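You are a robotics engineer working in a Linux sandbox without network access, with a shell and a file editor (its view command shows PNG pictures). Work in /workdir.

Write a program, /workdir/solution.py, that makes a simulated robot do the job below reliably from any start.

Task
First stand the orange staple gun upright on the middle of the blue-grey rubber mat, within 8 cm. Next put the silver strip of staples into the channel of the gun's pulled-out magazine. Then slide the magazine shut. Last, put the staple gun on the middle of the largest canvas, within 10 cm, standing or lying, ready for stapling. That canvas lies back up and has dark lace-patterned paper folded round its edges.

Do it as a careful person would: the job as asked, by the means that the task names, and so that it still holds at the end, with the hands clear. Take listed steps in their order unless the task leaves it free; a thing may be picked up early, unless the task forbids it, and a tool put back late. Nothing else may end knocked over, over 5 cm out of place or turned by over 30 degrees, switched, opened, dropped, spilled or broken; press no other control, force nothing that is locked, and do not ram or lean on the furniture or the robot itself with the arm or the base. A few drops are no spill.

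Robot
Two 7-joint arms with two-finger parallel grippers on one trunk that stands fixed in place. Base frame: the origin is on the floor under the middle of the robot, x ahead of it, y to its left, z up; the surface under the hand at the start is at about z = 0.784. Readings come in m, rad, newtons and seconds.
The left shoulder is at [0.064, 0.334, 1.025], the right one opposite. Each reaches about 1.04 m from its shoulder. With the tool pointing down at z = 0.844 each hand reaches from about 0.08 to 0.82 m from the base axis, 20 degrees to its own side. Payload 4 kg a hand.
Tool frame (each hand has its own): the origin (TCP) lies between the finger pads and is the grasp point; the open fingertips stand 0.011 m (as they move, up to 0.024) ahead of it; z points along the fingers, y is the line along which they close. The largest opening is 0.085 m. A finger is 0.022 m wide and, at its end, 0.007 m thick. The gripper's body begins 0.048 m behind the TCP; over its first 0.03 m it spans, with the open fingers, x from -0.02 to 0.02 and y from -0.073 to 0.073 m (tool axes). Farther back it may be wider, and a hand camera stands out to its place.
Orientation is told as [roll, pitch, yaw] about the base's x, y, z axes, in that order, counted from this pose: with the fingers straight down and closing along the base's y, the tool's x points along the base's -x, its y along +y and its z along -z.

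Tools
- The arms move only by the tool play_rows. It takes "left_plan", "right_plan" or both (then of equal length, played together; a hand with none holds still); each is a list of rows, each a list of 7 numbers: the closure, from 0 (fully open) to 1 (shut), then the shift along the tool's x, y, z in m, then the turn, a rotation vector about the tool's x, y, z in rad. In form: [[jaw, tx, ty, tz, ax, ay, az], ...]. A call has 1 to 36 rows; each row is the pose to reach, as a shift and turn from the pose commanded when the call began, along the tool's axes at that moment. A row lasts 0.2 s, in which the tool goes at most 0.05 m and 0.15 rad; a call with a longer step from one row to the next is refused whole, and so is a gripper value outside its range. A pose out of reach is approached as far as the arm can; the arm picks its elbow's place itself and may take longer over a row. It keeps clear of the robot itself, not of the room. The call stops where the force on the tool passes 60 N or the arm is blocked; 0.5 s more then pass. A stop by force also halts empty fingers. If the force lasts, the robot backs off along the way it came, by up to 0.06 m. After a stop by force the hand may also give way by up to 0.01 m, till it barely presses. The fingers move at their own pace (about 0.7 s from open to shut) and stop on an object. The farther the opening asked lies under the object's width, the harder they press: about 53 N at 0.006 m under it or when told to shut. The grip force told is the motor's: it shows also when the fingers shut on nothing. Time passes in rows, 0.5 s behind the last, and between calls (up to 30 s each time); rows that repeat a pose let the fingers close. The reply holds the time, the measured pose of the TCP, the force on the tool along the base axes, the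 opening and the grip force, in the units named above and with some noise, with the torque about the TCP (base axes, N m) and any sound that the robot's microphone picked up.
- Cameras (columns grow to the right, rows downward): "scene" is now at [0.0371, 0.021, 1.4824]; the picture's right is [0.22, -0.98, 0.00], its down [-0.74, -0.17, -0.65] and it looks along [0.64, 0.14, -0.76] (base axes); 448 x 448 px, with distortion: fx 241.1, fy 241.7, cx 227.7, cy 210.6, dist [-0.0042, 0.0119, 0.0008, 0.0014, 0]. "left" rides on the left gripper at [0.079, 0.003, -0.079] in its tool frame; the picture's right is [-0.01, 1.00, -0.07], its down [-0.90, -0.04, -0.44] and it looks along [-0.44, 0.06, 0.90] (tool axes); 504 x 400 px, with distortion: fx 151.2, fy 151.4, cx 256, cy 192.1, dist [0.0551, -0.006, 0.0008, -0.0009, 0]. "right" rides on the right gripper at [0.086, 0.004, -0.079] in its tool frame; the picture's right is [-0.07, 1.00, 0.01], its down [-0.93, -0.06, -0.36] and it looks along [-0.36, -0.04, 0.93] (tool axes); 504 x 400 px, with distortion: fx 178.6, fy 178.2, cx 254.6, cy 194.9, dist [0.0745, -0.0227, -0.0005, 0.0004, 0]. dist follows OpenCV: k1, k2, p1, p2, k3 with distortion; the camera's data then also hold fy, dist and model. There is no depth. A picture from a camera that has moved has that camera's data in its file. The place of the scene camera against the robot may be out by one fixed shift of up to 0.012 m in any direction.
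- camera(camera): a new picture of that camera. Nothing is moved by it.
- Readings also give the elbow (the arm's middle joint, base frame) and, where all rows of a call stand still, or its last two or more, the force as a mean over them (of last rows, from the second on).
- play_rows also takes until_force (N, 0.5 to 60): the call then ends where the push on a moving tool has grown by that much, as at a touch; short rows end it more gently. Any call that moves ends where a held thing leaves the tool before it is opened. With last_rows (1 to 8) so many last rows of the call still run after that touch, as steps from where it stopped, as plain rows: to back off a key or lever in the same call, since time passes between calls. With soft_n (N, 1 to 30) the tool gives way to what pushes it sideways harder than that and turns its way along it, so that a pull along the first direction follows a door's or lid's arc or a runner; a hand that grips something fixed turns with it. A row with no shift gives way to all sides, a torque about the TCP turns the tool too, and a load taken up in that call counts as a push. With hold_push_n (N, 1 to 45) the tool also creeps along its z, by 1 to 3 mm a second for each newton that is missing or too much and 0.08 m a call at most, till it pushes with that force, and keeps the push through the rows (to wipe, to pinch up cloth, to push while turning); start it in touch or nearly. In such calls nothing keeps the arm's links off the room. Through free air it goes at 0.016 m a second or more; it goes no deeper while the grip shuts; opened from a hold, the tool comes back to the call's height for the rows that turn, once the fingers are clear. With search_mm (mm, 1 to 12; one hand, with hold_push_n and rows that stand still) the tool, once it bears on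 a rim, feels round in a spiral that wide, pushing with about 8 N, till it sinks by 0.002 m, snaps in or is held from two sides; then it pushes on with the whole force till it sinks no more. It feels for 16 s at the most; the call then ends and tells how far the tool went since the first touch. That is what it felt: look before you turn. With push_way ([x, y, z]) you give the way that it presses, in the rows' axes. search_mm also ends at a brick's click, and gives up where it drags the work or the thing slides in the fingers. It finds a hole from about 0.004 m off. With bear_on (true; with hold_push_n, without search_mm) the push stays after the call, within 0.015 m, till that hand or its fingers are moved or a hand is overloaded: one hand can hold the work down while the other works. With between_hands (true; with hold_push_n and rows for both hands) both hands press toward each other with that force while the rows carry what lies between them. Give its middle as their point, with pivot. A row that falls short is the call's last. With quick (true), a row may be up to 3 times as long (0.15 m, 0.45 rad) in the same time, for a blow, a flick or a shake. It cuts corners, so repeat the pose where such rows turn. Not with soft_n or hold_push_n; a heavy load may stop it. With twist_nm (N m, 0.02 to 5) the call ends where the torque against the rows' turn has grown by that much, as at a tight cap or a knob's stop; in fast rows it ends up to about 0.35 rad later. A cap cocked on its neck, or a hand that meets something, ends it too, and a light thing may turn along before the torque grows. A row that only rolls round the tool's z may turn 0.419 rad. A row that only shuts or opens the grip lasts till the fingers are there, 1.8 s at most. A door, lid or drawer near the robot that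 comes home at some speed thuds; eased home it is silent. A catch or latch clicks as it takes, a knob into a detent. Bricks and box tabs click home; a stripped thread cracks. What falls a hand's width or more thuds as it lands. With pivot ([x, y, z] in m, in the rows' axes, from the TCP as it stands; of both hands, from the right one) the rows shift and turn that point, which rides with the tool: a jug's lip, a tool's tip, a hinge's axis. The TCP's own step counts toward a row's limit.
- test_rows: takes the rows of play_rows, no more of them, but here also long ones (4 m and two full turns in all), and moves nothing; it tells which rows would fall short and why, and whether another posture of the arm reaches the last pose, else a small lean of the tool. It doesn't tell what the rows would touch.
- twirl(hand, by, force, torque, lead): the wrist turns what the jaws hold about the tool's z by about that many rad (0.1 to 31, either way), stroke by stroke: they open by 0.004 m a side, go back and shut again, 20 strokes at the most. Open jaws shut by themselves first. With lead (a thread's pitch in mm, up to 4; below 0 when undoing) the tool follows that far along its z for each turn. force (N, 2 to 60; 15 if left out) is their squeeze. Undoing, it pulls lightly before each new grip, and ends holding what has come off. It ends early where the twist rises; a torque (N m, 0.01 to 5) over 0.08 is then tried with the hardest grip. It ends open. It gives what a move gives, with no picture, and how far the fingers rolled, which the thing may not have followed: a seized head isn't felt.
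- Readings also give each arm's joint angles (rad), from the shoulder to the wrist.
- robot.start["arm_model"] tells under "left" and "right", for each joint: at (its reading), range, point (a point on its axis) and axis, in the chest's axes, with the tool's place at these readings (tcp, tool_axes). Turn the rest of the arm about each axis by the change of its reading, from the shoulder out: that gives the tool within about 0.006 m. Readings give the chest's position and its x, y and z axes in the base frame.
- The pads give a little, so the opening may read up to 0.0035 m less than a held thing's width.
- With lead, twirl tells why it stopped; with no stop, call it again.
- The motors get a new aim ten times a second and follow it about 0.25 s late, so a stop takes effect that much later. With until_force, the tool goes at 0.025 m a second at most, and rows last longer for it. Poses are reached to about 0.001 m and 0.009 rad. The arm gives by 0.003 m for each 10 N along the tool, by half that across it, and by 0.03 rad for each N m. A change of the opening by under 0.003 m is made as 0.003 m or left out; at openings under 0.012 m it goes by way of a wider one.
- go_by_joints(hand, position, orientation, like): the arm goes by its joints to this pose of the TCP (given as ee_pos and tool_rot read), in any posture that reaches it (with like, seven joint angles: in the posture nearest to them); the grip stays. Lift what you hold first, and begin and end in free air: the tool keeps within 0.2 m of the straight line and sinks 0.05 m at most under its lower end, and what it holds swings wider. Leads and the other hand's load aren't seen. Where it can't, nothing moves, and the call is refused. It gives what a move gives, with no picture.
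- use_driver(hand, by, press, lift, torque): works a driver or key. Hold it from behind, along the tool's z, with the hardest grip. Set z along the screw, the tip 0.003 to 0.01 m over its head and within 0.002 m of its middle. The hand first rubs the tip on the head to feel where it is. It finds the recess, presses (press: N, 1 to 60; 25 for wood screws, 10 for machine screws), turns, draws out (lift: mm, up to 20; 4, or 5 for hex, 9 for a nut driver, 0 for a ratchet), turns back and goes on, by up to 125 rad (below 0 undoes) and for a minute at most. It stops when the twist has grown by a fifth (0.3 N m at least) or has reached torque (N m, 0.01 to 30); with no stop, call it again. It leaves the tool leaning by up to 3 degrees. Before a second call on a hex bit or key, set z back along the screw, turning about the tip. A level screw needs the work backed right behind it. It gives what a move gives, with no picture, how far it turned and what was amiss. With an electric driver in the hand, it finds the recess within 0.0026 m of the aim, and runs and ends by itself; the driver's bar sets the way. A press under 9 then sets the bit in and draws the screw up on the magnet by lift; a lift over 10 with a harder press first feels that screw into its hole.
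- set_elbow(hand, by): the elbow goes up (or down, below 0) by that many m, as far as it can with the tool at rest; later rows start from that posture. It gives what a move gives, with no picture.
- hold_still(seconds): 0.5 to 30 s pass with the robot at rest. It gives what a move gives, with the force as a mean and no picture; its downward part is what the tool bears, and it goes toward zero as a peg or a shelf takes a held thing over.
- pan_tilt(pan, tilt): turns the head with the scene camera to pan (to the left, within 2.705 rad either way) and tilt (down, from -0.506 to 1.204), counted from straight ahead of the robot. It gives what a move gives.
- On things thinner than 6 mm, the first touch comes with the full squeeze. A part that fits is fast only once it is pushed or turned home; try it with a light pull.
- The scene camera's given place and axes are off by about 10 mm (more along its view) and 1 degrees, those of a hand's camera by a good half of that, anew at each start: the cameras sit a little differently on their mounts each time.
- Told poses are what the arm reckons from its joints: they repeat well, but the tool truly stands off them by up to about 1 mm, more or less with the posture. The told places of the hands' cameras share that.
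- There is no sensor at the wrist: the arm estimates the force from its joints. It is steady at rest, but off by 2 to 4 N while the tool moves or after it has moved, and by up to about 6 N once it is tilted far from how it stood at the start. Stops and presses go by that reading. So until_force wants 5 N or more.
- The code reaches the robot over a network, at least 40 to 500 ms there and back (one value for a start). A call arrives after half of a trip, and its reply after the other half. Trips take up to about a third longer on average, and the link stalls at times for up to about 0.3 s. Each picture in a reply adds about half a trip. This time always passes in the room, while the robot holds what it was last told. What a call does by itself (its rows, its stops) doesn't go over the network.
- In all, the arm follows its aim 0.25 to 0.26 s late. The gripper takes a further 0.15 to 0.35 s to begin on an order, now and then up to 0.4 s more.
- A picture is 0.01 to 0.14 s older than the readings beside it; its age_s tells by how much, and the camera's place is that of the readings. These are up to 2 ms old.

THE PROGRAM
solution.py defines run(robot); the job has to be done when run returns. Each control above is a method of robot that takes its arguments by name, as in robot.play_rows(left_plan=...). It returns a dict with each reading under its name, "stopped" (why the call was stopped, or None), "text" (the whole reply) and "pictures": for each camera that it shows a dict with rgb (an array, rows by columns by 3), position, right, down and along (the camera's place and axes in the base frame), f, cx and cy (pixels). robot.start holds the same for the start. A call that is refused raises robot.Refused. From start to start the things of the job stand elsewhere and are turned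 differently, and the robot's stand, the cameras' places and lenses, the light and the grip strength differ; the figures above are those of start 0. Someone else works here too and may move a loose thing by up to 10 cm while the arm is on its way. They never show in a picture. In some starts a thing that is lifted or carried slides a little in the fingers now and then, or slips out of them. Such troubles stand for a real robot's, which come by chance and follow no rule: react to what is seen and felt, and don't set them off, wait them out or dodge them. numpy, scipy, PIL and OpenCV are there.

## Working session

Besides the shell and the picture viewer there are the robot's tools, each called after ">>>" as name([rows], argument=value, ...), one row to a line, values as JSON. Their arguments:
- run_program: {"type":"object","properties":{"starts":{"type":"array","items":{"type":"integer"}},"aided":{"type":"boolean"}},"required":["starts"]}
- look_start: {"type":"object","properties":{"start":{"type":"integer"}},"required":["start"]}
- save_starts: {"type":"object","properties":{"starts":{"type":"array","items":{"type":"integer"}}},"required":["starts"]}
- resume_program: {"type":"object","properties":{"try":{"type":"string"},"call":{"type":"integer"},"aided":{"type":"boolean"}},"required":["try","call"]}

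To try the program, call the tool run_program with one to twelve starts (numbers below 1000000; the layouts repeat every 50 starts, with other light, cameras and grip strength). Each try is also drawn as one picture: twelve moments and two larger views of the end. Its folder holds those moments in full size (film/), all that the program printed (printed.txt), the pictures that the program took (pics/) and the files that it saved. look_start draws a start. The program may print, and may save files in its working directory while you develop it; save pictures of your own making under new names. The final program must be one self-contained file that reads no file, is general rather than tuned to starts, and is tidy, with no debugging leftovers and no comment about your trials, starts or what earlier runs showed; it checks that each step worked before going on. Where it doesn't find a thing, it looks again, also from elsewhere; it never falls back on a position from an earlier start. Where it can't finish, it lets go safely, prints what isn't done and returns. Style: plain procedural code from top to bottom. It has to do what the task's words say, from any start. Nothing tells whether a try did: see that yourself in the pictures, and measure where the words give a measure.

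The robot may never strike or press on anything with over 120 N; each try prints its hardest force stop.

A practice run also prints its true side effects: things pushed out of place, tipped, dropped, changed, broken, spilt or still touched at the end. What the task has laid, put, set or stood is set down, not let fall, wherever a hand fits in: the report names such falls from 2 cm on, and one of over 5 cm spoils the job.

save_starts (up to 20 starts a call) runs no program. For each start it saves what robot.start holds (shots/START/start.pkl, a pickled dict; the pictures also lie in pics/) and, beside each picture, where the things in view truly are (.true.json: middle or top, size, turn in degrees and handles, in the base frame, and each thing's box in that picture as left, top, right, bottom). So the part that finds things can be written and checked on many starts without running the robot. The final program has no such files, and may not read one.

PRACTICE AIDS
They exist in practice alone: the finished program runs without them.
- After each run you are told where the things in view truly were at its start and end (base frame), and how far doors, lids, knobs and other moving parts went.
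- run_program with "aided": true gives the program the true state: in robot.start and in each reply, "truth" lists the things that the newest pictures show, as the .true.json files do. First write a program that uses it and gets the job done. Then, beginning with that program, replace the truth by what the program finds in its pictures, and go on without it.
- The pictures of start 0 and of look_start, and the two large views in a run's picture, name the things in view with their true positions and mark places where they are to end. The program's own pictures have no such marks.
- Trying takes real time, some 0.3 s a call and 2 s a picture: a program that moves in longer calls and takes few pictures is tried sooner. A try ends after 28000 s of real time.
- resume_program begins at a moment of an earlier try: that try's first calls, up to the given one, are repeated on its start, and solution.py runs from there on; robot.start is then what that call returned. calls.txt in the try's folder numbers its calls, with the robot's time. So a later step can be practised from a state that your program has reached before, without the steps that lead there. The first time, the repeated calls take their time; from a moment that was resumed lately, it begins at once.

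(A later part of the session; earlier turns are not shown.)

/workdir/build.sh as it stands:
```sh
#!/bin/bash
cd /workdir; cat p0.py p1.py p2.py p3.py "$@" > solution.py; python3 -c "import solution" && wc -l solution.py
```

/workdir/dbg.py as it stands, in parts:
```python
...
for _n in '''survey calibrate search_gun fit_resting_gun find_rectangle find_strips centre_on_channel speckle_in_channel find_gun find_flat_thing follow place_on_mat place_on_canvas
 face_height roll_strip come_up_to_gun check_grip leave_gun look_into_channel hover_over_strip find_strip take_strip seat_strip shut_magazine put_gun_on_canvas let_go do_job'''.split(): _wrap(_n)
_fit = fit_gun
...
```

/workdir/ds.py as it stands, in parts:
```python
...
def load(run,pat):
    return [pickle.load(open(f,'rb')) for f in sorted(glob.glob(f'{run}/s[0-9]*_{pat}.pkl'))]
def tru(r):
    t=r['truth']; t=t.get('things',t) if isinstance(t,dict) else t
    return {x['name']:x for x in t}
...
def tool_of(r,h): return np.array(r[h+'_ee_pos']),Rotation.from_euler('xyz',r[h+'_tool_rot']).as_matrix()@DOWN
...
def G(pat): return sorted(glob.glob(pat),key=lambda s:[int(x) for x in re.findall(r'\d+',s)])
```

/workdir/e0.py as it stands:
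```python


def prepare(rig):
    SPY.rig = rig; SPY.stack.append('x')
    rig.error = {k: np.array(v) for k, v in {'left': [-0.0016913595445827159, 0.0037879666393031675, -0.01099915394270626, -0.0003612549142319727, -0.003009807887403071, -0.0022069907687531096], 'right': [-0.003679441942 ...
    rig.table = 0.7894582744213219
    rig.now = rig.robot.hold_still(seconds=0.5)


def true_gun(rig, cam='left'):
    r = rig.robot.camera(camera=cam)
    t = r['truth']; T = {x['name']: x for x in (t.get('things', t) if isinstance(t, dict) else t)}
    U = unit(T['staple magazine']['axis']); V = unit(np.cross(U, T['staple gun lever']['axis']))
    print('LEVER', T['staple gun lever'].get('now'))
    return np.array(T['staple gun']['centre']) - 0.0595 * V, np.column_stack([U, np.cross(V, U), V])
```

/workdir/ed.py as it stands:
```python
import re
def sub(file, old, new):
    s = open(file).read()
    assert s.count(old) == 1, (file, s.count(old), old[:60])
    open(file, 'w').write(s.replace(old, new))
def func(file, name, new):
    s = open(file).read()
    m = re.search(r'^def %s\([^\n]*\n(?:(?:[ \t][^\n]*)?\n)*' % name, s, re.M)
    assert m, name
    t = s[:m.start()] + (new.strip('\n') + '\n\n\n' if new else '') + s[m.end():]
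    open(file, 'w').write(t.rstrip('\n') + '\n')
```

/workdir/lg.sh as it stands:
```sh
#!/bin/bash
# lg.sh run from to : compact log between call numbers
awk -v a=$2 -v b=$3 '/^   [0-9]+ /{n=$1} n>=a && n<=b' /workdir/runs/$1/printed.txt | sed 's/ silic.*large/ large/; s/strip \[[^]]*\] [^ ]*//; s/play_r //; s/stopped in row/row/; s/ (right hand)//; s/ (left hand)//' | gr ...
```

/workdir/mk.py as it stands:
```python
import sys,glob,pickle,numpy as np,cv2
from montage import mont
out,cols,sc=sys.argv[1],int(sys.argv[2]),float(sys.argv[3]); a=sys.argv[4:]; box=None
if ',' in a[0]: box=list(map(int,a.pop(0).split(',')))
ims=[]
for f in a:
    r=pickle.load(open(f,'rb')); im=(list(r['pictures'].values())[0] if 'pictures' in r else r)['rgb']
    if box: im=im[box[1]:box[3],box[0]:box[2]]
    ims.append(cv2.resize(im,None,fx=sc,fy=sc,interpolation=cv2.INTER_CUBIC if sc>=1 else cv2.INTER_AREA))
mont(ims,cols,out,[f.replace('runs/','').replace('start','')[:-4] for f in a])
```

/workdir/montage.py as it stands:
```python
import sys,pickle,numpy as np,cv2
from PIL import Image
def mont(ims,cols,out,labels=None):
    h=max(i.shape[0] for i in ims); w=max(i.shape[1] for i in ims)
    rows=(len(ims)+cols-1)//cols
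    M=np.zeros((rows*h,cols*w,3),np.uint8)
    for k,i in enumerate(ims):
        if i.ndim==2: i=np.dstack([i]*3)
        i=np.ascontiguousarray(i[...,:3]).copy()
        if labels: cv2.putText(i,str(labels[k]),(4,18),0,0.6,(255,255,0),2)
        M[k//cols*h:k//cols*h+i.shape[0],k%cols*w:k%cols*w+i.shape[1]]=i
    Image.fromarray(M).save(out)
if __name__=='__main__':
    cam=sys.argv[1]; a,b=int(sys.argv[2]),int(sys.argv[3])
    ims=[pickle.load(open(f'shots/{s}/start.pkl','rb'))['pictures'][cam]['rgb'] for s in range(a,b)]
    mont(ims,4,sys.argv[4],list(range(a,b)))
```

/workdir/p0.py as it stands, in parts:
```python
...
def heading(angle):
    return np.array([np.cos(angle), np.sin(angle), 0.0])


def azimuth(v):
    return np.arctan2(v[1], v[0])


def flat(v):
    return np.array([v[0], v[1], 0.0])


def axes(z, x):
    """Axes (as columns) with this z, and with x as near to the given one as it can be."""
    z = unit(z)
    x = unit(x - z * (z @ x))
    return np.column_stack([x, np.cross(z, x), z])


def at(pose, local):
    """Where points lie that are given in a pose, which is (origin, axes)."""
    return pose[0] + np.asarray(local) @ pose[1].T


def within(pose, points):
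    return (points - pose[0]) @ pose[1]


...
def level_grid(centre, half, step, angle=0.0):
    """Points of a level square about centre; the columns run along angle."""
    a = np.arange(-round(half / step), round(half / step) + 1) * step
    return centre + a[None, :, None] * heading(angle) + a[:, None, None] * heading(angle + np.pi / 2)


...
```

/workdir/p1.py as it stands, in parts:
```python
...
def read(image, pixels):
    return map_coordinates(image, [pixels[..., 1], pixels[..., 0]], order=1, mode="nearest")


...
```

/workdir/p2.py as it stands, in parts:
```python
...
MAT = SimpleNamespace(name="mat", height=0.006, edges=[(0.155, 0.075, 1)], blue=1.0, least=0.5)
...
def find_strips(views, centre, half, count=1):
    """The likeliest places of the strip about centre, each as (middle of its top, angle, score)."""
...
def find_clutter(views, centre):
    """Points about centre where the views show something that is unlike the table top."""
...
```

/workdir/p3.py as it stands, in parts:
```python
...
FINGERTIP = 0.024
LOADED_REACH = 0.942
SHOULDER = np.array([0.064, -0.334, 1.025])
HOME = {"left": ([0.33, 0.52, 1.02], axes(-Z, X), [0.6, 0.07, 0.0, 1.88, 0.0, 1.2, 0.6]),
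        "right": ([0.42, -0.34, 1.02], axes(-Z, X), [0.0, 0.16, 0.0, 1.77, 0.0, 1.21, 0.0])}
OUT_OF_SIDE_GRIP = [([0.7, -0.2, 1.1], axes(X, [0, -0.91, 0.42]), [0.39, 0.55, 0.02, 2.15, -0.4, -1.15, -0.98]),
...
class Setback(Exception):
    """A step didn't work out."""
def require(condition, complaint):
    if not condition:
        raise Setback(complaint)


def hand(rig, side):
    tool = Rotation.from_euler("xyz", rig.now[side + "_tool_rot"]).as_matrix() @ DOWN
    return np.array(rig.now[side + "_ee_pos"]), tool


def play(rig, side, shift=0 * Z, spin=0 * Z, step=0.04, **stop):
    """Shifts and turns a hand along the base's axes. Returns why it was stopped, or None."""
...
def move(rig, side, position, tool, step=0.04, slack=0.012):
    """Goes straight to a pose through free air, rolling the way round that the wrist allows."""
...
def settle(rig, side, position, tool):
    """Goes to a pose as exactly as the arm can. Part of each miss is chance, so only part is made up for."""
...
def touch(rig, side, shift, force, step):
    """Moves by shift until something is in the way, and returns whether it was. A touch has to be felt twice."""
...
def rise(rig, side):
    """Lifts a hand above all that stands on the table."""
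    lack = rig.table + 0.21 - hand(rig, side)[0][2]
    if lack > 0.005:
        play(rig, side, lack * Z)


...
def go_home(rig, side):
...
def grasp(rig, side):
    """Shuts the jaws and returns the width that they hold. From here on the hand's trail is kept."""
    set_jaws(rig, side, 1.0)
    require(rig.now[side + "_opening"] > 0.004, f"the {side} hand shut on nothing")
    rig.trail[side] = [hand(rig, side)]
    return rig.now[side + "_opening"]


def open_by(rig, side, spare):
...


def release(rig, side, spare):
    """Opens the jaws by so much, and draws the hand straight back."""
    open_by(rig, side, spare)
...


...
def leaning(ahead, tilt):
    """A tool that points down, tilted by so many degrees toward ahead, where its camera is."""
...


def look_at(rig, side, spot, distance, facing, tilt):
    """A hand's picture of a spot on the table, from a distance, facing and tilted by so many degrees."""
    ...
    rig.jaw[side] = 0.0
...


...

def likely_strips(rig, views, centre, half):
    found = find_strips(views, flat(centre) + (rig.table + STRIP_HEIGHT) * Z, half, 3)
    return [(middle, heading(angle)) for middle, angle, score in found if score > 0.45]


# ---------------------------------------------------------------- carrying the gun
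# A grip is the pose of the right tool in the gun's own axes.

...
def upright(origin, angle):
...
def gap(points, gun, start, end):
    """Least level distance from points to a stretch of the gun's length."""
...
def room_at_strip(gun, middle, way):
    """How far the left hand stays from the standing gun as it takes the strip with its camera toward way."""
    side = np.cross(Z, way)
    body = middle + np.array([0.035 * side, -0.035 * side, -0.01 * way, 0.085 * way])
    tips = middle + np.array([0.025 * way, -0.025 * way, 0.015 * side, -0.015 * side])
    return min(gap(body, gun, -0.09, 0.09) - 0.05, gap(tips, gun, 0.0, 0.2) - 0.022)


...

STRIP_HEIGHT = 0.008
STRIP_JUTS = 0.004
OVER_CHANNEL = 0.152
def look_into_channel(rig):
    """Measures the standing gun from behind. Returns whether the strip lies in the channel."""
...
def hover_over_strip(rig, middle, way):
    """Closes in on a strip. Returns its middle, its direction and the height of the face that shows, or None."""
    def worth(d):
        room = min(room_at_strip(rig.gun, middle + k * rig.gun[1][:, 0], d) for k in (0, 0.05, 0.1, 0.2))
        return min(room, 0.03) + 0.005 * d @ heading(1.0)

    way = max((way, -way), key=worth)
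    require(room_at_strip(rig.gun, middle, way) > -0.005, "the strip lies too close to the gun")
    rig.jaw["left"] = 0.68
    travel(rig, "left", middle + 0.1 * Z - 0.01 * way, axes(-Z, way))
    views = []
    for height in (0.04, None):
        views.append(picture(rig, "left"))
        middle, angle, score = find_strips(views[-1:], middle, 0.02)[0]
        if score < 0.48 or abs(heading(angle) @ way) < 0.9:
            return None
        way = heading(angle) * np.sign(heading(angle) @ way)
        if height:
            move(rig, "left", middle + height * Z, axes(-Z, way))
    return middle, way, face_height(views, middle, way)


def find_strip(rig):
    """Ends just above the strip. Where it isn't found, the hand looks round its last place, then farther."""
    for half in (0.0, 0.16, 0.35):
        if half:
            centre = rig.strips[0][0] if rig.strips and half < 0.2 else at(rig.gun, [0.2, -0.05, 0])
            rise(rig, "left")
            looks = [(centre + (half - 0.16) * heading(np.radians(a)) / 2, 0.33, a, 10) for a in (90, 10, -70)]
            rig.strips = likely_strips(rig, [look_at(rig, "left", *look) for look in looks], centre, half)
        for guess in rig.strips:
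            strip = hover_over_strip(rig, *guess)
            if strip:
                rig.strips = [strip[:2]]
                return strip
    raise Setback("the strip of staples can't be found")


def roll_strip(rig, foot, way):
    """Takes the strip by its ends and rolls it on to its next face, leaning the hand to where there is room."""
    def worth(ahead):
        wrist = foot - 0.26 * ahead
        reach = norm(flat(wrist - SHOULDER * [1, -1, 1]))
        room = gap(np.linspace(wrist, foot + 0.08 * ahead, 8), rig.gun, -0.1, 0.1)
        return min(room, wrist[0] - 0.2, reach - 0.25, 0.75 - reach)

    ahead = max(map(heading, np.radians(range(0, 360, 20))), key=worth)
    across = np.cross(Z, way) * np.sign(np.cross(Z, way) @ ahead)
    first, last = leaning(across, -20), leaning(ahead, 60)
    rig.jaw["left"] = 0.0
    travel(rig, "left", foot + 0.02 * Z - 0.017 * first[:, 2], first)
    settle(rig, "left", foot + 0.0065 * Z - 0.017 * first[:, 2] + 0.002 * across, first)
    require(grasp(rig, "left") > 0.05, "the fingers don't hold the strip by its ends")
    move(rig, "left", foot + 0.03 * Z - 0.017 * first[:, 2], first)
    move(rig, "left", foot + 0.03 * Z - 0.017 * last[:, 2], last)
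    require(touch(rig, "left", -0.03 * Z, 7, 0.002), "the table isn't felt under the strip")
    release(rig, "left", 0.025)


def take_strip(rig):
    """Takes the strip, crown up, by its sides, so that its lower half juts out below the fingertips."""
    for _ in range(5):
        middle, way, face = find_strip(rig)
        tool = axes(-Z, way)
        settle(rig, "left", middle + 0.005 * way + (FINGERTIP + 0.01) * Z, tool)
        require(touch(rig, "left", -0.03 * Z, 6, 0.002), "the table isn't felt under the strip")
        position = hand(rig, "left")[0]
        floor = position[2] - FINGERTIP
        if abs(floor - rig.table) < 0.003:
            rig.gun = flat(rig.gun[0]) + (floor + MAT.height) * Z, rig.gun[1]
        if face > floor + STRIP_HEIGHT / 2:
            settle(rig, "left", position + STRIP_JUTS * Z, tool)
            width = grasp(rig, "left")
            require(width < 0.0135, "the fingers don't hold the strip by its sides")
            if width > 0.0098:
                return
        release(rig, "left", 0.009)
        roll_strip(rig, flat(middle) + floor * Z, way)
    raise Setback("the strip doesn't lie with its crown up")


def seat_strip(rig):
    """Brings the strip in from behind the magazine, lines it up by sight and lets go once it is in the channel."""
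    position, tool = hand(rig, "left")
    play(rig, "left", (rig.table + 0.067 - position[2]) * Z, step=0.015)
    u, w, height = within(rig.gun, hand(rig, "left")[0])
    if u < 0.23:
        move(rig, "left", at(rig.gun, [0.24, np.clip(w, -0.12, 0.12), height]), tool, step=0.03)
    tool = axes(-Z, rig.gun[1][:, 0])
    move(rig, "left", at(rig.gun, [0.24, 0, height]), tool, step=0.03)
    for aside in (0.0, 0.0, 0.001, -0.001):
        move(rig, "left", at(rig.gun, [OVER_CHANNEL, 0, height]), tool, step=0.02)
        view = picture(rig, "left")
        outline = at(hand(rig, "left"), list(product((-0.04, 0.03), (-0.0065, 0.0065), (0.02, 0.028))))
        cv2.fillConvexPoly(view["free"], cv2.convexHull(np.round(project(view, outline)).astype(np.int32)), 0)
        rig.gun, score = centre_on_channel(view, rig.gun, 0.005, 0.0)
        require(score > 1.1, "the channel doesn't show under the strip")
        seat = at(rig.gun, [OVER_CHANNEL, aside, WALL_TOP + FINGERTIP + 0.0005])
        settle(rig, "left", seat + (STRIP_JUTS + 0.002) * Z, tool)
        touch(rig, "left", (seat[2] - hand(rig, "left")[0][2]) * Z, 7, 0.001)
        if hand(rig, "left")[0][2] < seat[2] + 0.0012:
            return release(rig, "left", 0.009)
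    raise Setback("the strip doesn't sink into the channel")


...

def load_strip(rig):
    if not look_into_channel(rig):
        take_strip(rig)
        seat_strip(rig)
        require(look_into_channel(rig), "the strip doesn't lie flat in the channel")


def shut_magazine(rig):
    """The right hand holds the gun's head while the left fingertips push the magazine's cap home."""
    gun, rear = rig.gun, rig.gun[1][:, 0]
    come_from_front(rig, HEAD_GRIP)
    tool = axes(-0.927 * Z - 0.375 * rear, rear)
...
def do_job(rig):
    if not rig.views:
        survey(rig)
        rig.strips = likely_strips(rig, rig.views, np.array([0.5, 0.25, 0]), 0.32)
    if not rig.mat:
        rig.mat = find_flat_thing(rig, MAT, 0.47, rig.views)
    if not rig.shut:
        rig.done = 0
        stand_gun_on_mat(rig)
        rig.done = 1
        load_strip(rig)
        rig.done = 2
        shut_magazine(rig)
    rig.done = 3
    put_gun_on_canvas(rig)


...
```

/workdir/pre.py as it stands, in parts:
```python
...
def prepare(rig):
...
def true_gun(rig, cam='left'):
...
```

```bash
cd /workdir && grep -n -E "^(Setback|> .*find_strips|> .*face_h)|pic left|left the tool" runs/024_start5/printed.txt | sed 's/TRUE.*strip \[/[/; s/ silic.*//' | cut -c1-220 | head -64
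```

```text
4:   5 pic left [0.466, 0.155, 0.793] 171.0/0
6:   8 pic left [0.466, 0.155, 0.793] 171.0/0
8:   11 pic left [0.466, 0.155, 0.793] 171.0/0
10:   14 pic left [0.466, 0.155, 0.793] 171.0/0
12:   17 pic left [0.466, 0.155, 0.793] 171.0/0
14:   20 pic left [0.466, 0.155, 0.793] 171.0/0
32:> do_job/find_strips (([0.4664 0.1576 0.7972] 1.3963 0.7276) ([0.7112 0.442  0.7972] 3.0020 0.2586) ([ 0.2516 -0.008   0.7972] 0.6981 0.2353)) 6.5s
49:   48 play_r R t98 [0.5705, -0.25, 0.8609] F[0.2, 1.4, -1.3] o0.0000/16 q[ 0.19  0.7   0.08  1.47 -0.09  1.03 -1.23] el1.35  stopped in row 3 (right hand): the held thing left the tool; the comma 
50:Setback while standing the gun on the mat: the right hand lost its hold
112:   92 pic left [0.466, 0.155, 0.793] 171.0/0
115:   95 pic left [0.466, 0.155, 0.793] 171.0/0
122:   100 pic left [0.466, 0.155, 0.793] 171.0/0
123:> hover_over_strip/find_strips (([0.4664 0.1584 0.7972] 1.3963 0.8443)) 2.3s
125:   103 pic left [0.466, 0.155, 0.793] 171.0/0
126:> hover_over_strip/find_strips (([0.4656 0.1544 0.7972] 1.4312 1.0468)) 2.4s
127:> hover_over_strip/face_height 0.7972 0.2s
144:   117 play_r L t211 [0.3909, 0.0854, 0.8578] F[0.8, 0.3, 2.0] o0.0000/15 q[ 0.88  0.5   0.34  1.91 -0.23  0.77 -2.  ] el1.39  stopped in row 5 (left hand): the held thing left the tool; the comman 
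145:Setback while loading the strip: the left hand lost its hold
164:   129 pic left [0.352, 0.07, 0.793] 47.0/180
167:   132 pic left [0.352, 0.07, 0.793] 47.0/180
174:   137 pic left [0.352, 0.07, 0.793] 47.0/180
175:> hover_over_strip/find_strips (([0.4544 0.16   0.7972] 2.1642 0.1094)) 2.2s
179:   141 pic left [0.352, 0.07, 0.793] 47.0/180
181:   144 pic left [0.352, 0.07, 0.793] 47.0/180
183:   147 pic left [0.352, 0.07, 0.793] 47.0/180
184:> find_strip/find_strips (([0.354  0.0692 0.7972] 2.4435 0.3073) ([0.3804 0.1292 0.7972] 3.0718 0.2817) ([0.492  0.0596 0.7972] 0.1396 0.2466)) 1.8s
186:   150 pic left [0.352, 0.07, 0.793] 47.0/180
188:   153 pic left [0.352, 0.07, 0.793] 47.0/180
190:   156 pic left [0.352, 0.07, 0.793] 47.0/180
191:> find_strip/find_strips (([0.0904 0.4002 0.7972] 1.2566 0.3880) ([0.1396 0.3018 0.7972] 1.1170 0.3682) ([0.2116 0.4098 0.7972] 2.4435 0.3433)) 6.4s
192:Setback while loading the strip: the strip of staples can't be found
208:   165 pic left [0.352, 0.07, 0.793] 47.0/180
211:   168 pic left [0.352, 0.07, 0.793] 47.0/180
217:   172 pic left [0.352, 0.07, 0.793] 47.0/180
219:   175 pic left [0.352, 0.07, 0.793] 47.0/180
221:   178 pic left [0.352, 0.07, 0.793] 47.0/180
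222:> find_strip/find_strips (([0.3553 0.074  0.7972] 2.6529 0.3258) ([0.3229 0.092  0.7972] 2.6529 0.2267) ([0.4933 0.0596 0.7972] 0.1396 0.2260)) 1.7s
224:   181 pic left [0.352, 0.07, 0.793] 47.0/180
226:   184 pic left [0.352, 0.07, 0.793] 47.0/180
228:   187 pic left [0.352, 0.07, 0.793] 47.0/180
229:> find_strip/find_strips (([0.0901 0.398  0.7972] 1.3265 0.3696) ([0.2149 0.4064 0.7972] 2.3736 0.3642) ([0.1345 0.2936 0.7972] 0.8378 0.3304)) 6.5s
230:Setback while loading the strip: the strip of staples can't be found
246:   196 pic left [0.352, 0.07, 0.793] 47.0/180
249:   199 pic left [0.352, 0.07, 0.793] 47.0/180
255:   203 pic left [0.352, 0.07, 0.793] 47.0/180
257:   206 pic left [0.352, 0.07, 0.793] 47.0/180
259:   209 pic left [0.352, 0.07, 0.793] 47.0/180
260:> find_strip/find_strips (([0.3545 0.0738 0.7972] 2.5831 0.3235) ([0.4925 0.0594 0.7972] 0.1396 0.2599) ([0.3761 0.1302 0.7972] 3.0020 0.1924)) 1.7s
262:   212 pic left [0.352, 0.07, 0.793] 47.0/180
264:   215 pic left [0.352, 0.07, 0.793] 47.0/180
266:   218 pic left [0.352, 0.07, 0.793] 47.0/180
267:> find_strip/find_strips (([0.1421 0.3102 0.7972] 1.4661 0.3611) ([0.0905 0.399  0.7972] 1.3265 0.3419) ([0.2141 0.4062 0.7972] 2.3736 0.3252)) 6.3s
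268:Setback while loading the strip: the strip of staples can't be found
284:   227 pic left [0.352, 0.07, 0.793] 47.0/180
287:   230 pic left [0.352, 0.07, 0.793] 47.0/180
293:   234 pic left [0.352, 0.07, 0.793] 47.0/180
295:   237 pic left [0.352, 0.07, 0.793] 47.0/180
297:   240 pic left [0.352, 0.07, 0.793] 47.0/180
298:> find_strip/find_strips (([0.3555 0.0747 0.7972] 2.6529 0.3183) ([0.4911 0.0591 0.7972] 0.1396 0.2496) ([0.3747 0.1311 0.7972] 2.7925 0.1980)) 1.6s
300:   243 pic left [0.352, 0.07, 0.793] 47.0/180
302:   246 pic left [0.352, 0.07, 0.793] 47.0/180
304:   249 pic left [0.352, 0.07, 0.793] 47.0/180
305:> find_strip/find_strips (([0.2139 0.4071 0.7972] 2.3736 0.3941) ([0.0915 0.3987 0.7972] 1.3265 0.3701) ([0.1419 0.3135 0.7972] 1.5359 0.3662)) 6.2s
306:Setback while loading the strip: the strip of staples can't be found
```

```bash
cd /workdir && ./lg.sh 024_start5 46 49 200; ./lg.sh 024_start5 111 118 200; python3 mk.py v/a.png 3 1 runs/024_start5/s14[147]_find_strip.pkl runs/024_start6/s10[036]_find_strip.pkl
```

```text
   46 R t95 [0.5708, -0.2495, 0.8203] F[-0.7, 0.7, -0.8] o0.0443/0 q[ 0.18  0.76  0.08  1.5  -0.09  0.93 -1.23] el1.33 10  
   47 R t97 [0.5708, -0.2499, 0.8205] F[-0.3, 1.1, -1.1] o0.0263/20 q[ 0.18  0.76  0.08  1.5  -0.09  0.93 -1.23] el1.33   
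   48 R t98 [0.5705, -0.25, 0.8609] F[0.2, 1.4, -1.3] o0.0000/16 q[ 0.19  0.7   0.08  1.47 -0.09  1.03 -1.23] el1.35  row 3: the held thing left the tool; the comma 
Setback while standing the gun on the mat: the right hand lost its hold
   49 R t100 [0.5707, -0.25, 0.8611] F[0.3, 1.3, -1.3] o0.0461/0 q[ 0.19  0.7   0.08  1.47 -0.09  1.03 -1.23] el1.35   
   111 L t203 [0.4659, 0.1593, 0.8167] F[-0.4, -0.2, 0.5] o0.0274/0 q[ 0.58  0.62  0.27  1.85 -0.24  0.7  -1.59] el1.37   
   112 L t204 [0.467, 0.159, 0.8168] F[-0.3, -0.6, 0.5] o0.0274/0 q[ 0.58  0.62  0.27  1.85 -0.25  0.7  -1.6 ] el1.37   
   113 L t206 [0.467, 0.159, 0.8168] F[-0.2, -0.6, 0.4] o0.0115/20 q[ 0.58  0.62  0.27  1.85 -0.25  0.7  -1.6 ] el1.37   
   114 L t207 [0.4667, 0.1589, 0.8575] F[-0.6, -0.6, 0.1] o0.0115/20 q[ 0.6   0.55  0.3   1.81 -0.22  0.81 -1.63] el1.38   
   115 L t208 [0.4666, 0.1747, 0.8567] F[-1.0, -1.2, 0.1] o0.0112/20 q[ 0.57  0.54  0.3   1.83 -0.21  0.8  -1.6 ] el1.39   
   116 L t209 [0.3879, 0.173, 0.857] F[-0.3, -0.9, 0.1] o0.0112/20 q[ 0.71  0.41  0.35  2.07 -0.22  0.69 -1.81] el1.41   
   117 L t211 [0.3909, 0.0854, 0.8578] F[0.8, 0.3, 2.0] o0.0000/15 q[ 0.88  0.5   0.34  1.91 -0.23  0.77 -2.  ] el1.39  row 5: the held thing left the tool; the comman 
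Setback while loading the strip: the left hand lost its hold
   118 L t212 [0.3907, 0.0853, 0.8577] F[0.7, 0.3, 2.1] o0.0101/0 q[ 0.88  0.5   0.34  1.91 -0.23  0.77 -2.  ] el1.39   
```

View /workdir/v/a.png

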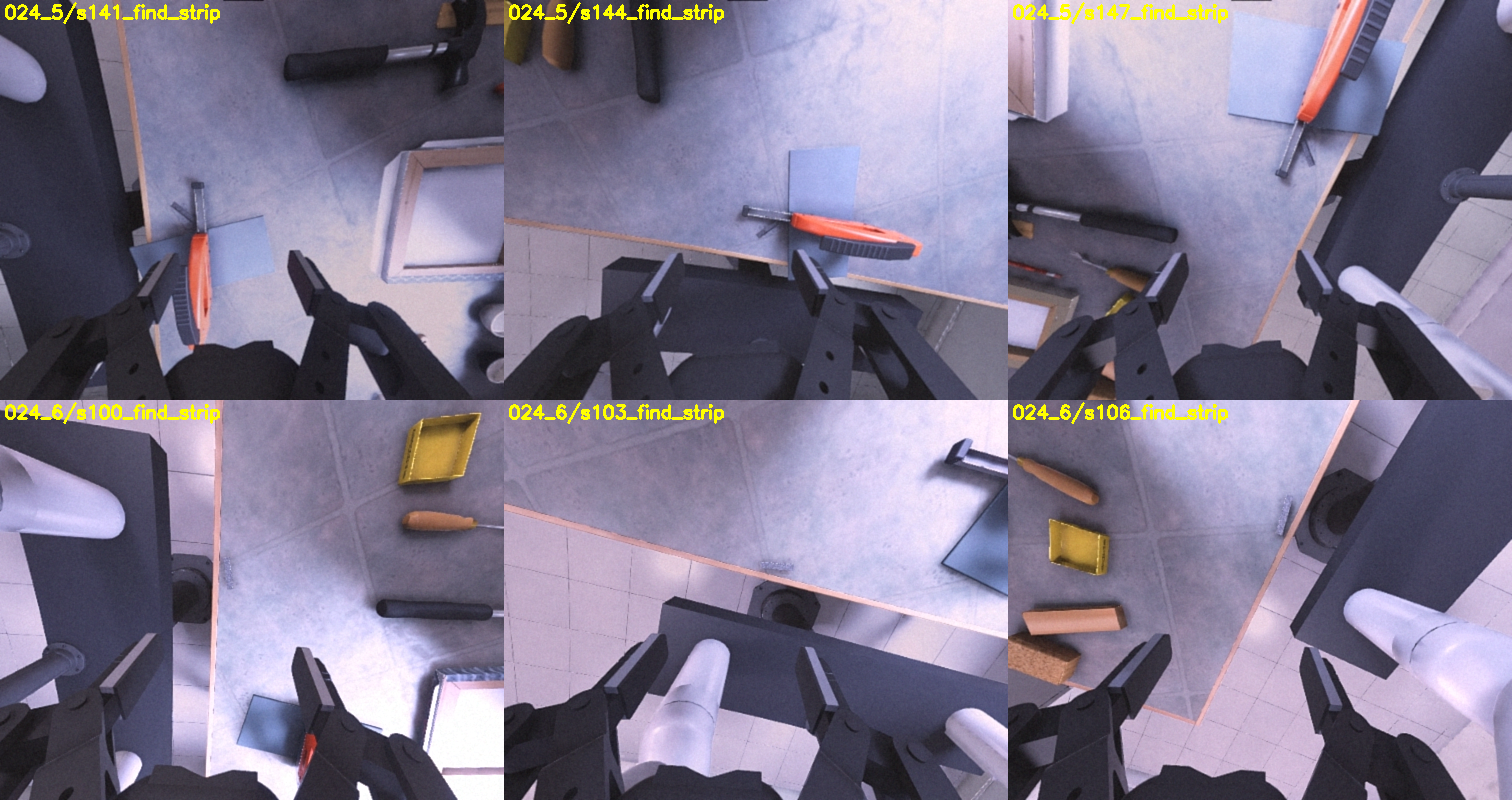

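```bash
cd /workdir && cat > t34.py <<'E'
exec(open('/workdir/ds.py').read())
import sys
for run in G(sys.argv[1] if len(sys.argv)>1 else 'runs/0*'):
    out=[];F=0
    for f in G(run+'/s[0-9]*.pkl'):
        r=pickle.load(open(f,'rb'))
        if 'truth' not in r or 'left_opening' not in r or not(0.009<r['left_opening']<0.013 and r['left_finger_force']>10): continue
        T=tru(r).get('strip of staples')
        if not T: continue
        p=within(tool_of(r,'left'),np.array(T['centre'])); F=r['left_finger_force']
        out.append('%.1f/%d'%(p[2]*1000,T['tilt']))
    if out: print(run[5:],'F%.0f'%F,' '.join(out[:14]))
E
python3 t34.py
```

```text
006_start0 F53 22.8/0 23.2/1 24.1/0 23.7/0 23.2/0 23.2/0
009_start1 F80 22.9/0 22.4/0 23.0/0
009_start2 F91 22.8/0 22.3/0 21.8/0
009_start3 F78 23.5/1 23.5/1 23.9/1
009_start4 F95 21.8/0 21.4/0 21.7/0
009_start5 F20 23.4/0 23.1/1 22.9/0
010_start1 F80 24.1/1 23.1/0 23.4/0 23.5/0
010_start3 F78 24.0/0 24.1/0 25.1/0 24.7/0
010_start7 F89 25.0/0 23.5/0 24.0/0 24.7/0
010_start8 F77 23.1/0 23.4/0 23.1/1 22.8/1
010_start9 F42 22.7/0 23.5/0 23.1/0 23.2/0
010_start10 F34 23.6/0 22.8/1 23.1/0 22.7/0
011_start12 F21 24.2/0 23.9/0 24.1/0 24.0/0
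011_start13 F25 23.4/0 23.3/0 23.1/0 23.7/1
011_start14 F23 23.8/1 23.6/1 23.5/1 23.9/1
011_start15 F66 24.4/0 24.1/0 24.8/0 24.7/0
011_start16 F33 23.6/0 23.4/1 24.2/1 23.6/1
011_start17 F23 24.0/0 23.9/0 23.8/0 23.7/0
011_start18 F82 23.7/0 23.6/0 24.0/0 23.5/0
011_start19 F65 24.0/1 23.9/1 23.1/0 23.9/0
011_start20 F50 24.4/0 25.1/0 24.9/0 24.7/1
011_start21 F84 23.4/0 23.6/0 23.4/0 22.9/0
011_start22 F77 24.3/0 24.7/0 24.0/0 23.9/0
012_start2 F91 23.6/0
016_start0 F53 23.6/0
016_start3 F78 24.0/0
016_start5 F20 24.0/0 23.8/1
016_start10 F34 23.4/0
017_start3 F78 23.4/0
017_start5 F20 23.6/1
017_start14 F23 23.3/0
017_start19 F64 23.3/0
020_start5 F20 23.8/0
020_start14 F23 23.6/180
020_start15 F66 24.1/0 23.9/1 23.5/1
020_start22 F78 23.1/0
020_start29 F83 23.3/1 23.2/1
020_start33 F24 23.2/0
024_start2 F90 23.6/1 24.1/0
024_start4 F96 24.0/0
024_start24 F93 23.1/0
024_start33 F25 23.6/0
```

```bash
cd /workdir && python3 - <<'E'
from ed import *
func('p3.py','likely_strips','''
def likely_strips(rig, views, centre, half):
    """(middle, direction) of what may be the strip within the left hand's reach, the likeliest first."""
    found = find_strips(views, flat(centre) + (rig.table + STRIP_HEIGHT) * Z, half, 30)
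    return [(middle, heading(angle)) for middle, angle, score in found
            if score > 0.18 and middle[0] > 0.24 and norm(flat(middle - LEFT_SHOULDER)) < 0.7][:4]
''')
sub('p3.py','''SHOULDER = np.array([0.064, -0.334, 1.025])
''','''SHOULDER = np.array([0.064, -0.334, 1.025])
LEFT_SHOULDER = SHOULDER * [1, -1, 1]
''')
sub('p3.py','''    require(room_at_strip(rig.gun, middle, way) > -0.005, "the strip lies too close to the gun")
''','''    if room_at_strip(rig.gun, middle, way) < -0.005:
        return None
''')
sub('p3.py','''    tips = middle + np.array([0.025 * way, -0.025 * way, 0.015 * side, -0.015 * side])
    return min(gap(body, gun, -0.09, 0.09) - 0.05, gap(tips, gun, 0.0, 0.2) - 0.022)''',
'''    tips = middle + np.array([0.02 * way, -0.02 * way, 0.015 * side, -0.015 * side])
    return min(gap(body, gun, -0.09, 0.09) - 0.05, gap(tips, gun, 0.0, 0.2) - 0.02)''')
func('p3.py','find_strip','''
def find_strip(rig):
    """Ends just above the strip. Where it isn't found, the hand looks round its last place, then farther."""
    last_seen = rig.strips[0][0] if rig.strips else LEFT_FIELD
    for centre, half in ((None, 0), (last_seen, 0.14), (at(rig.gun, [0.22, 0, 0]), 0.14), (LEFT_FIELD, 0.32)):
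        if half:
            rise(rig, "left")
            looks = [(centre + (half - 0.14) * heading(np.radians(a)) / 2, 0.29, a, 5) for a in (90, 10, -70)]
            rig.strips = likely_strips(rig, [look_at(rig, "left", *look) for look in looks], centre, half)
        for guess in rig.strips:
            strip = hover_over_strip(rig, *guess)
            if strip:
                rig.strips = [strip[:2]]
                return strip
    raise Setback("the strip of staples can't be found")
''')
sub('p3.py','rig.strips = likely_strips(rig, rig.views, np.array([0.5, 0.25, 0]), 0.32)','rig.strips = likely_strips(rig, rig.views, LEFT_FIELD, 0.32)[:1]')
sub('p3.py','''STRIP_HEIGHT = 0.008
''','''LEFT_FIELD = np.array([0.5, 0.25, 0.0])
STRIP_HEIGHT = 0.008
''')
func('p3.py','roll_strip','')
func('p3.py','take_strip','''
def take_strip(rig):
    """Lifts the strip by its sides, its lower half jutting out below the fingertips. Returns whether it is crown up."""
    middle, way, face = find_strip(rig)
    tool = axes(-Z, way)
    settle(rig, "left", middle + 0.005 * way + (FINGERTIP + 0.011) * Z, tool)
    require(touch(rig, "left", -0.03 * Z, 6, 0.002), "the table isn't felt under the strip")
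    position = hand(rig, "left")[0]
    floor = position[2] - FINGERTIP
    if abs(floor - rig.table) < 0.003:
        rig.gun = flat(rig.gun[0]) + (floor + MAT.height) * Z, rig.gun[1]
    settle(rig, "left", position + STRIP_JUTS * Z, tool)
    width = grasp(rig, "left")
    require(0.007 < width < 0.0135, "the fingers don't hold the strip by its sides")
    play(rig, "left", (rig.table + 0.067 - hand(rig, "left")[0][2]) * Z, step=0.015)
    u, w, height = within(rig.gun, hand(rig, "left")[0])
    if u < 0.23:
        move(rig, "left", at(rig.gun, [0.24, np.clip(w, -0.12, 0.12), height]), tool, step=0.03)
    return width > 0.0098 and face > floor + STRIP_HEIGHT / 2


def free_spot(rig):
    """A spot on the table with room for the left hand to lean to either side."""
    clutter = find_clutter(rig.views, LEFT_FIELD)

    def room(spot):
        near_gun = gap(np.linspace(spot - 0.1 * Y, spot, 5), rig.gun, -0.1, 0.2)
        return min(0.1, near_gun, gap(clutter, upright(spot, np.pi / 2), 0.0, 0.08)) - 0.05 * norm(spot - LEFT_FIELD)

    spots = level_grid(LEFT_FIELD, 0.2, 0.02).reshape(-1, 3)
    return max(spots[np.abs(spots[:, 0] - 0.49) < 0.1], key=room) + rig.table * Z


def roll_strip(rig):
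    """Lays the held strip down where there is room, takes it by its ends and rolls it on to its next face."""
    spot, way = free_spot(rig), np.copysign(1, hand(rig, "left")[1][0, 0]) * X
    first, last = leaning(-Y, -20), leaning(-Y, 60)
    move(rig, "left", spot + 0.005 * way + 0.067 * Z, axes(-Z, way), step=0.03)
    require(touch(rig, "left", -0.05 * Z, 6, 0.003), "the table isn't felt under the strip")
    rig.strips = [(spot + STRIP_HEIGHT * Z, way)]
    release(rig, "left", 0.015)
    rig.jaw["left"] = 0.1
    move(rig, "left", spot + 0.04 * Z - 0.018 * first[:, 2], first)
    settle(rig, "left", spot + 0.005 * Z - 0.005 * first[:, 0] * [1, 1, 0] - 0.018 * first[:, 2], first)
    require(grasp(rig, "left") > 0.05, "the fingers don't hold the strip by its ends")
    for tool in (first, last):
        move(rig, "left", spot + 0.025 * Z - 0.018 * tool[:, 2], tool, step=0.01)
    require(touch(rig, "left", -0.03 * Z, 6, 0.002), "the table isn't felt under the strip")
    open_by(rig, "left", 0.02)
    play(rig, "left", 0.06 * Z)
''')
sub('p3.py','''    position, tool = hand(rig, "left")
    play(rig, "left", (rig.table + 0.067 - position[2]) * Z, step=0.015)
    u, w, height = within(rig.gun, hand(rig, "left")[0])
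    if u < 0.23:
        move(rig, "left", at(rig.gun, [0.24, np.clip(w, -0.12, 0.12), height]), tool, step=0.03)
    tool = axes(-Z, rig.gun[1][:, 0])
''','''    height, tool = within(rig.gun, hand(rig, "left")[0])[2], axes(-Z, rig.gun[1][:, 0])
''')
func('p3.py','load_strip','''
def load_strip(rig):
    if look_into_channel(rig):
        return
    for _ in range(5):
        if take_strip(rig):
            seat_strip(rig)
            return require(look_into_channel(rig), "the strip doesn't lie flat in the channel")
        roll_strip(rig)
    raise Setback("the strip doesn't come to lie with its crown up")
''')
sub('dbg.py','face_height roll_strip','face_height free_spot roll_strip')
E
python3 pre.py 024_start5 > e0.py
cat > e5.py <<'E'

_dj = do_job
def do_job(rig):
    if not rig.views:
        prepare(rig)
        rig.gun = true_gun(rig); rig.gun = upright(rig.gun[0], azimuth(rig.gun[1][:, 0]))
        rise(rig, 'left')
        rig.views = [look_at(rig, 'left', LEFT_FIELD, 0.3, a, 5) for a in (0, -80)]
        rig.mat = np.array([0.397, -0.047, rig.table + 0.006]), np.radians(13)
        rig.strips = [(np.array([0.466, 0.155, rig.table + 0.008]), heading(1.41))]
        go_home(rig, 'left')
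    SPY.tries = getattr(SPY, '__dict__').get('tries', 0) + 1
    if SPY.tries > 3: return
    _dj(rig)
E
./build.sh dbg.py e0.py e5.py
```

```text
1269 solution.py
```

>>> resume_program(try="024_start5", call=128, aided=true)

```text
start 5: the program ran to its end; ended at 560 s after 187 calls; force stops 0; side effects: none; picture: runs/025_start5/film.png
truly, at the start (base frame, m): staple gun middle [0.54, -0.257, 0.804], turned 163.0 degrees; iron rest top [0.397, -0.047, 0.795], turned 103.0 degrees; strip of staples middle [0.466, 0.155, 0.793], turned 171.0 degrees; staple channel top [0.488, -0.11, 0.807], turned 163.0 degrees; staple magazine middle [0.493, -0.093, 0.807], slid to 0.0949 (shut 0.0, open 0.095); large canvas middle [0.982, 0.049, 0.798], turned 93.0 degrees; staple gun lever middle [0.617, -0.254, 0.802], turned to -0.0 degrees (shut 0.0, open 27.0); silicone iron rest middle [0.397, -0.047, 0.792], turned 103.0 degrees
truly, at the end (base frame, m): 
truly, parts that move: staple magazine slides from 0 (shut) to 95 (open) mm: 94.9 at the start, 94.8 to 94.9 on the way, 94.9 at the end; staple gun lever turns from 0 (shut) to 27 (open) degrees: -0 at the start, -0 to 8.5 on the way, -0 at the end
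```

```bash
cd /workdir && cat > ls.sh <<'E'
#!/bin/bash
# strip log
grep -E "^(Setback|While|END|Trace|> .*find_strips|> .*face_h|> .*free_sp|> .*take_strip)|pic left|left the tool" /workdir/runs/$1/printed.txt | sed 's/TRUE.*strip \[/[/; s/ silic.*//; s/ large.*//' | cut -c1-${2:-200}
E
chmod +x ls.sh; ./ls.sh 025_start5 | head -70
```

```text
   2 pic left [0.352, 0.07, 0.793] 47.0/180
   5 pic left [0.352, 0.07, 0.793] 47.0/180
   8 pic left [0.352, 0.07, 0.793] 47.0/180
   17 pic left [0.352, 0.07, 0.793] 47.0/180
   20 pic left [0.352, 0.07, 0.793] 47.0/180
   25 pic left [0.352, 0.07, 0.793] 47.0/180
> hover_over_strip/find_strips (([0.4516 0.1582 0.7972] 2.2689 0.1091)) 2.1s
   29 pic left [0.352, 0.07, 0.793] 47.0/180
   32 pic left [0.352, 0.07, 0.793] 47.0/180
   35 pic left [0.352, 0.07, 0.793] 47.0/180
> find_strip/find_strips (([0.3544 0.071  0.7972] 2.4435 0.4084) ([0.3796 0.1298 0.7972] 3.0718 0.3250) ([0.4984 0.0614 0.7972] 0.1396 0.2534) ([0.4324 0.047  0.7972] 0.2793 0.2314) ([0.4144 0.1262 0.
   39 pic left [0.352, 0.07, 0.793] 47.0/180
> hover_over_strip/find_strips (([0.3512 0.0702 0.7972] 2.4086 0.5970)) 2.1s
   42 pic left [0.352, 0.07, 0.793] 47.0/180
> hover_over_strip/find_strips (([0.3504 0.071  0.7972] 2.3736 0.8562)) 2.1s
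> hover_over_strip/face_height 0.7942 0.1s
> take_strip/find_strip ([0.3504 0.071  0.7972] [-0.7193  0.6947  0.    ] 0.7942) 8.0s
Setback while loading the strip: the left hand shut on nothing
   67 pic left [0.352, 0.07, 0.793] 47.0/180
   70 pic left [0.352, 0.07, 0.793] 47.0/180
   75 pic left [0.352, 0.07, 0.793] 47.0/180
> hover_over_strip/find_strips (([0.3512 0.0702 0.7972] 2.4086 0.6460)) 2.1s
   78 pic left [0.352, 0.07, 0.793] 47.0/180
> hover_over_strip/find_strips (([0.3512 0.0702 0.7972] 2.4086 0.8089)) 2.1s
> hover_over_strip/face_height 0.7942 0.1s
> take_strip/find_strip ([0.3512 0.0702 0.7972] [-0.7431  0.6691  0.    ] 0.7942) 4.5s
> do_job/take_strip True 4.5s
   97 pic left [0.393, 0.072, 0.833] 0.0/180
Setback while loading the strip: the channel doesn't show under the strip
   152 pic left TRUE 
   155 pic left TRUE 
   160 pic left TRUE 
> hover_over_strip/find_strips (([0.3504 0.071  0.7972] 2.4086 0.7257)) 2.1s
   163 pic left TRUE 
> hover_over_strip/find_strips (([0.348  0.0734 0.7972] 2.4086 0.7658)) 2.1s
> hover_over_strip/face_height 0.7882 0.1s
> take_strip/find_strip ([0.348  0.0734 0.7972] [-0.7431  0.6691  0.    ] 0.7882) 4.4s
> do_job/take_strip False 4.4s
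> roll_strip/free_spot [0.52   0.25   0.7892] 0.0s
Setback while loading the strip: row 1 steps farther than a row can; nothing moved
END t 560.3 calls 186
```

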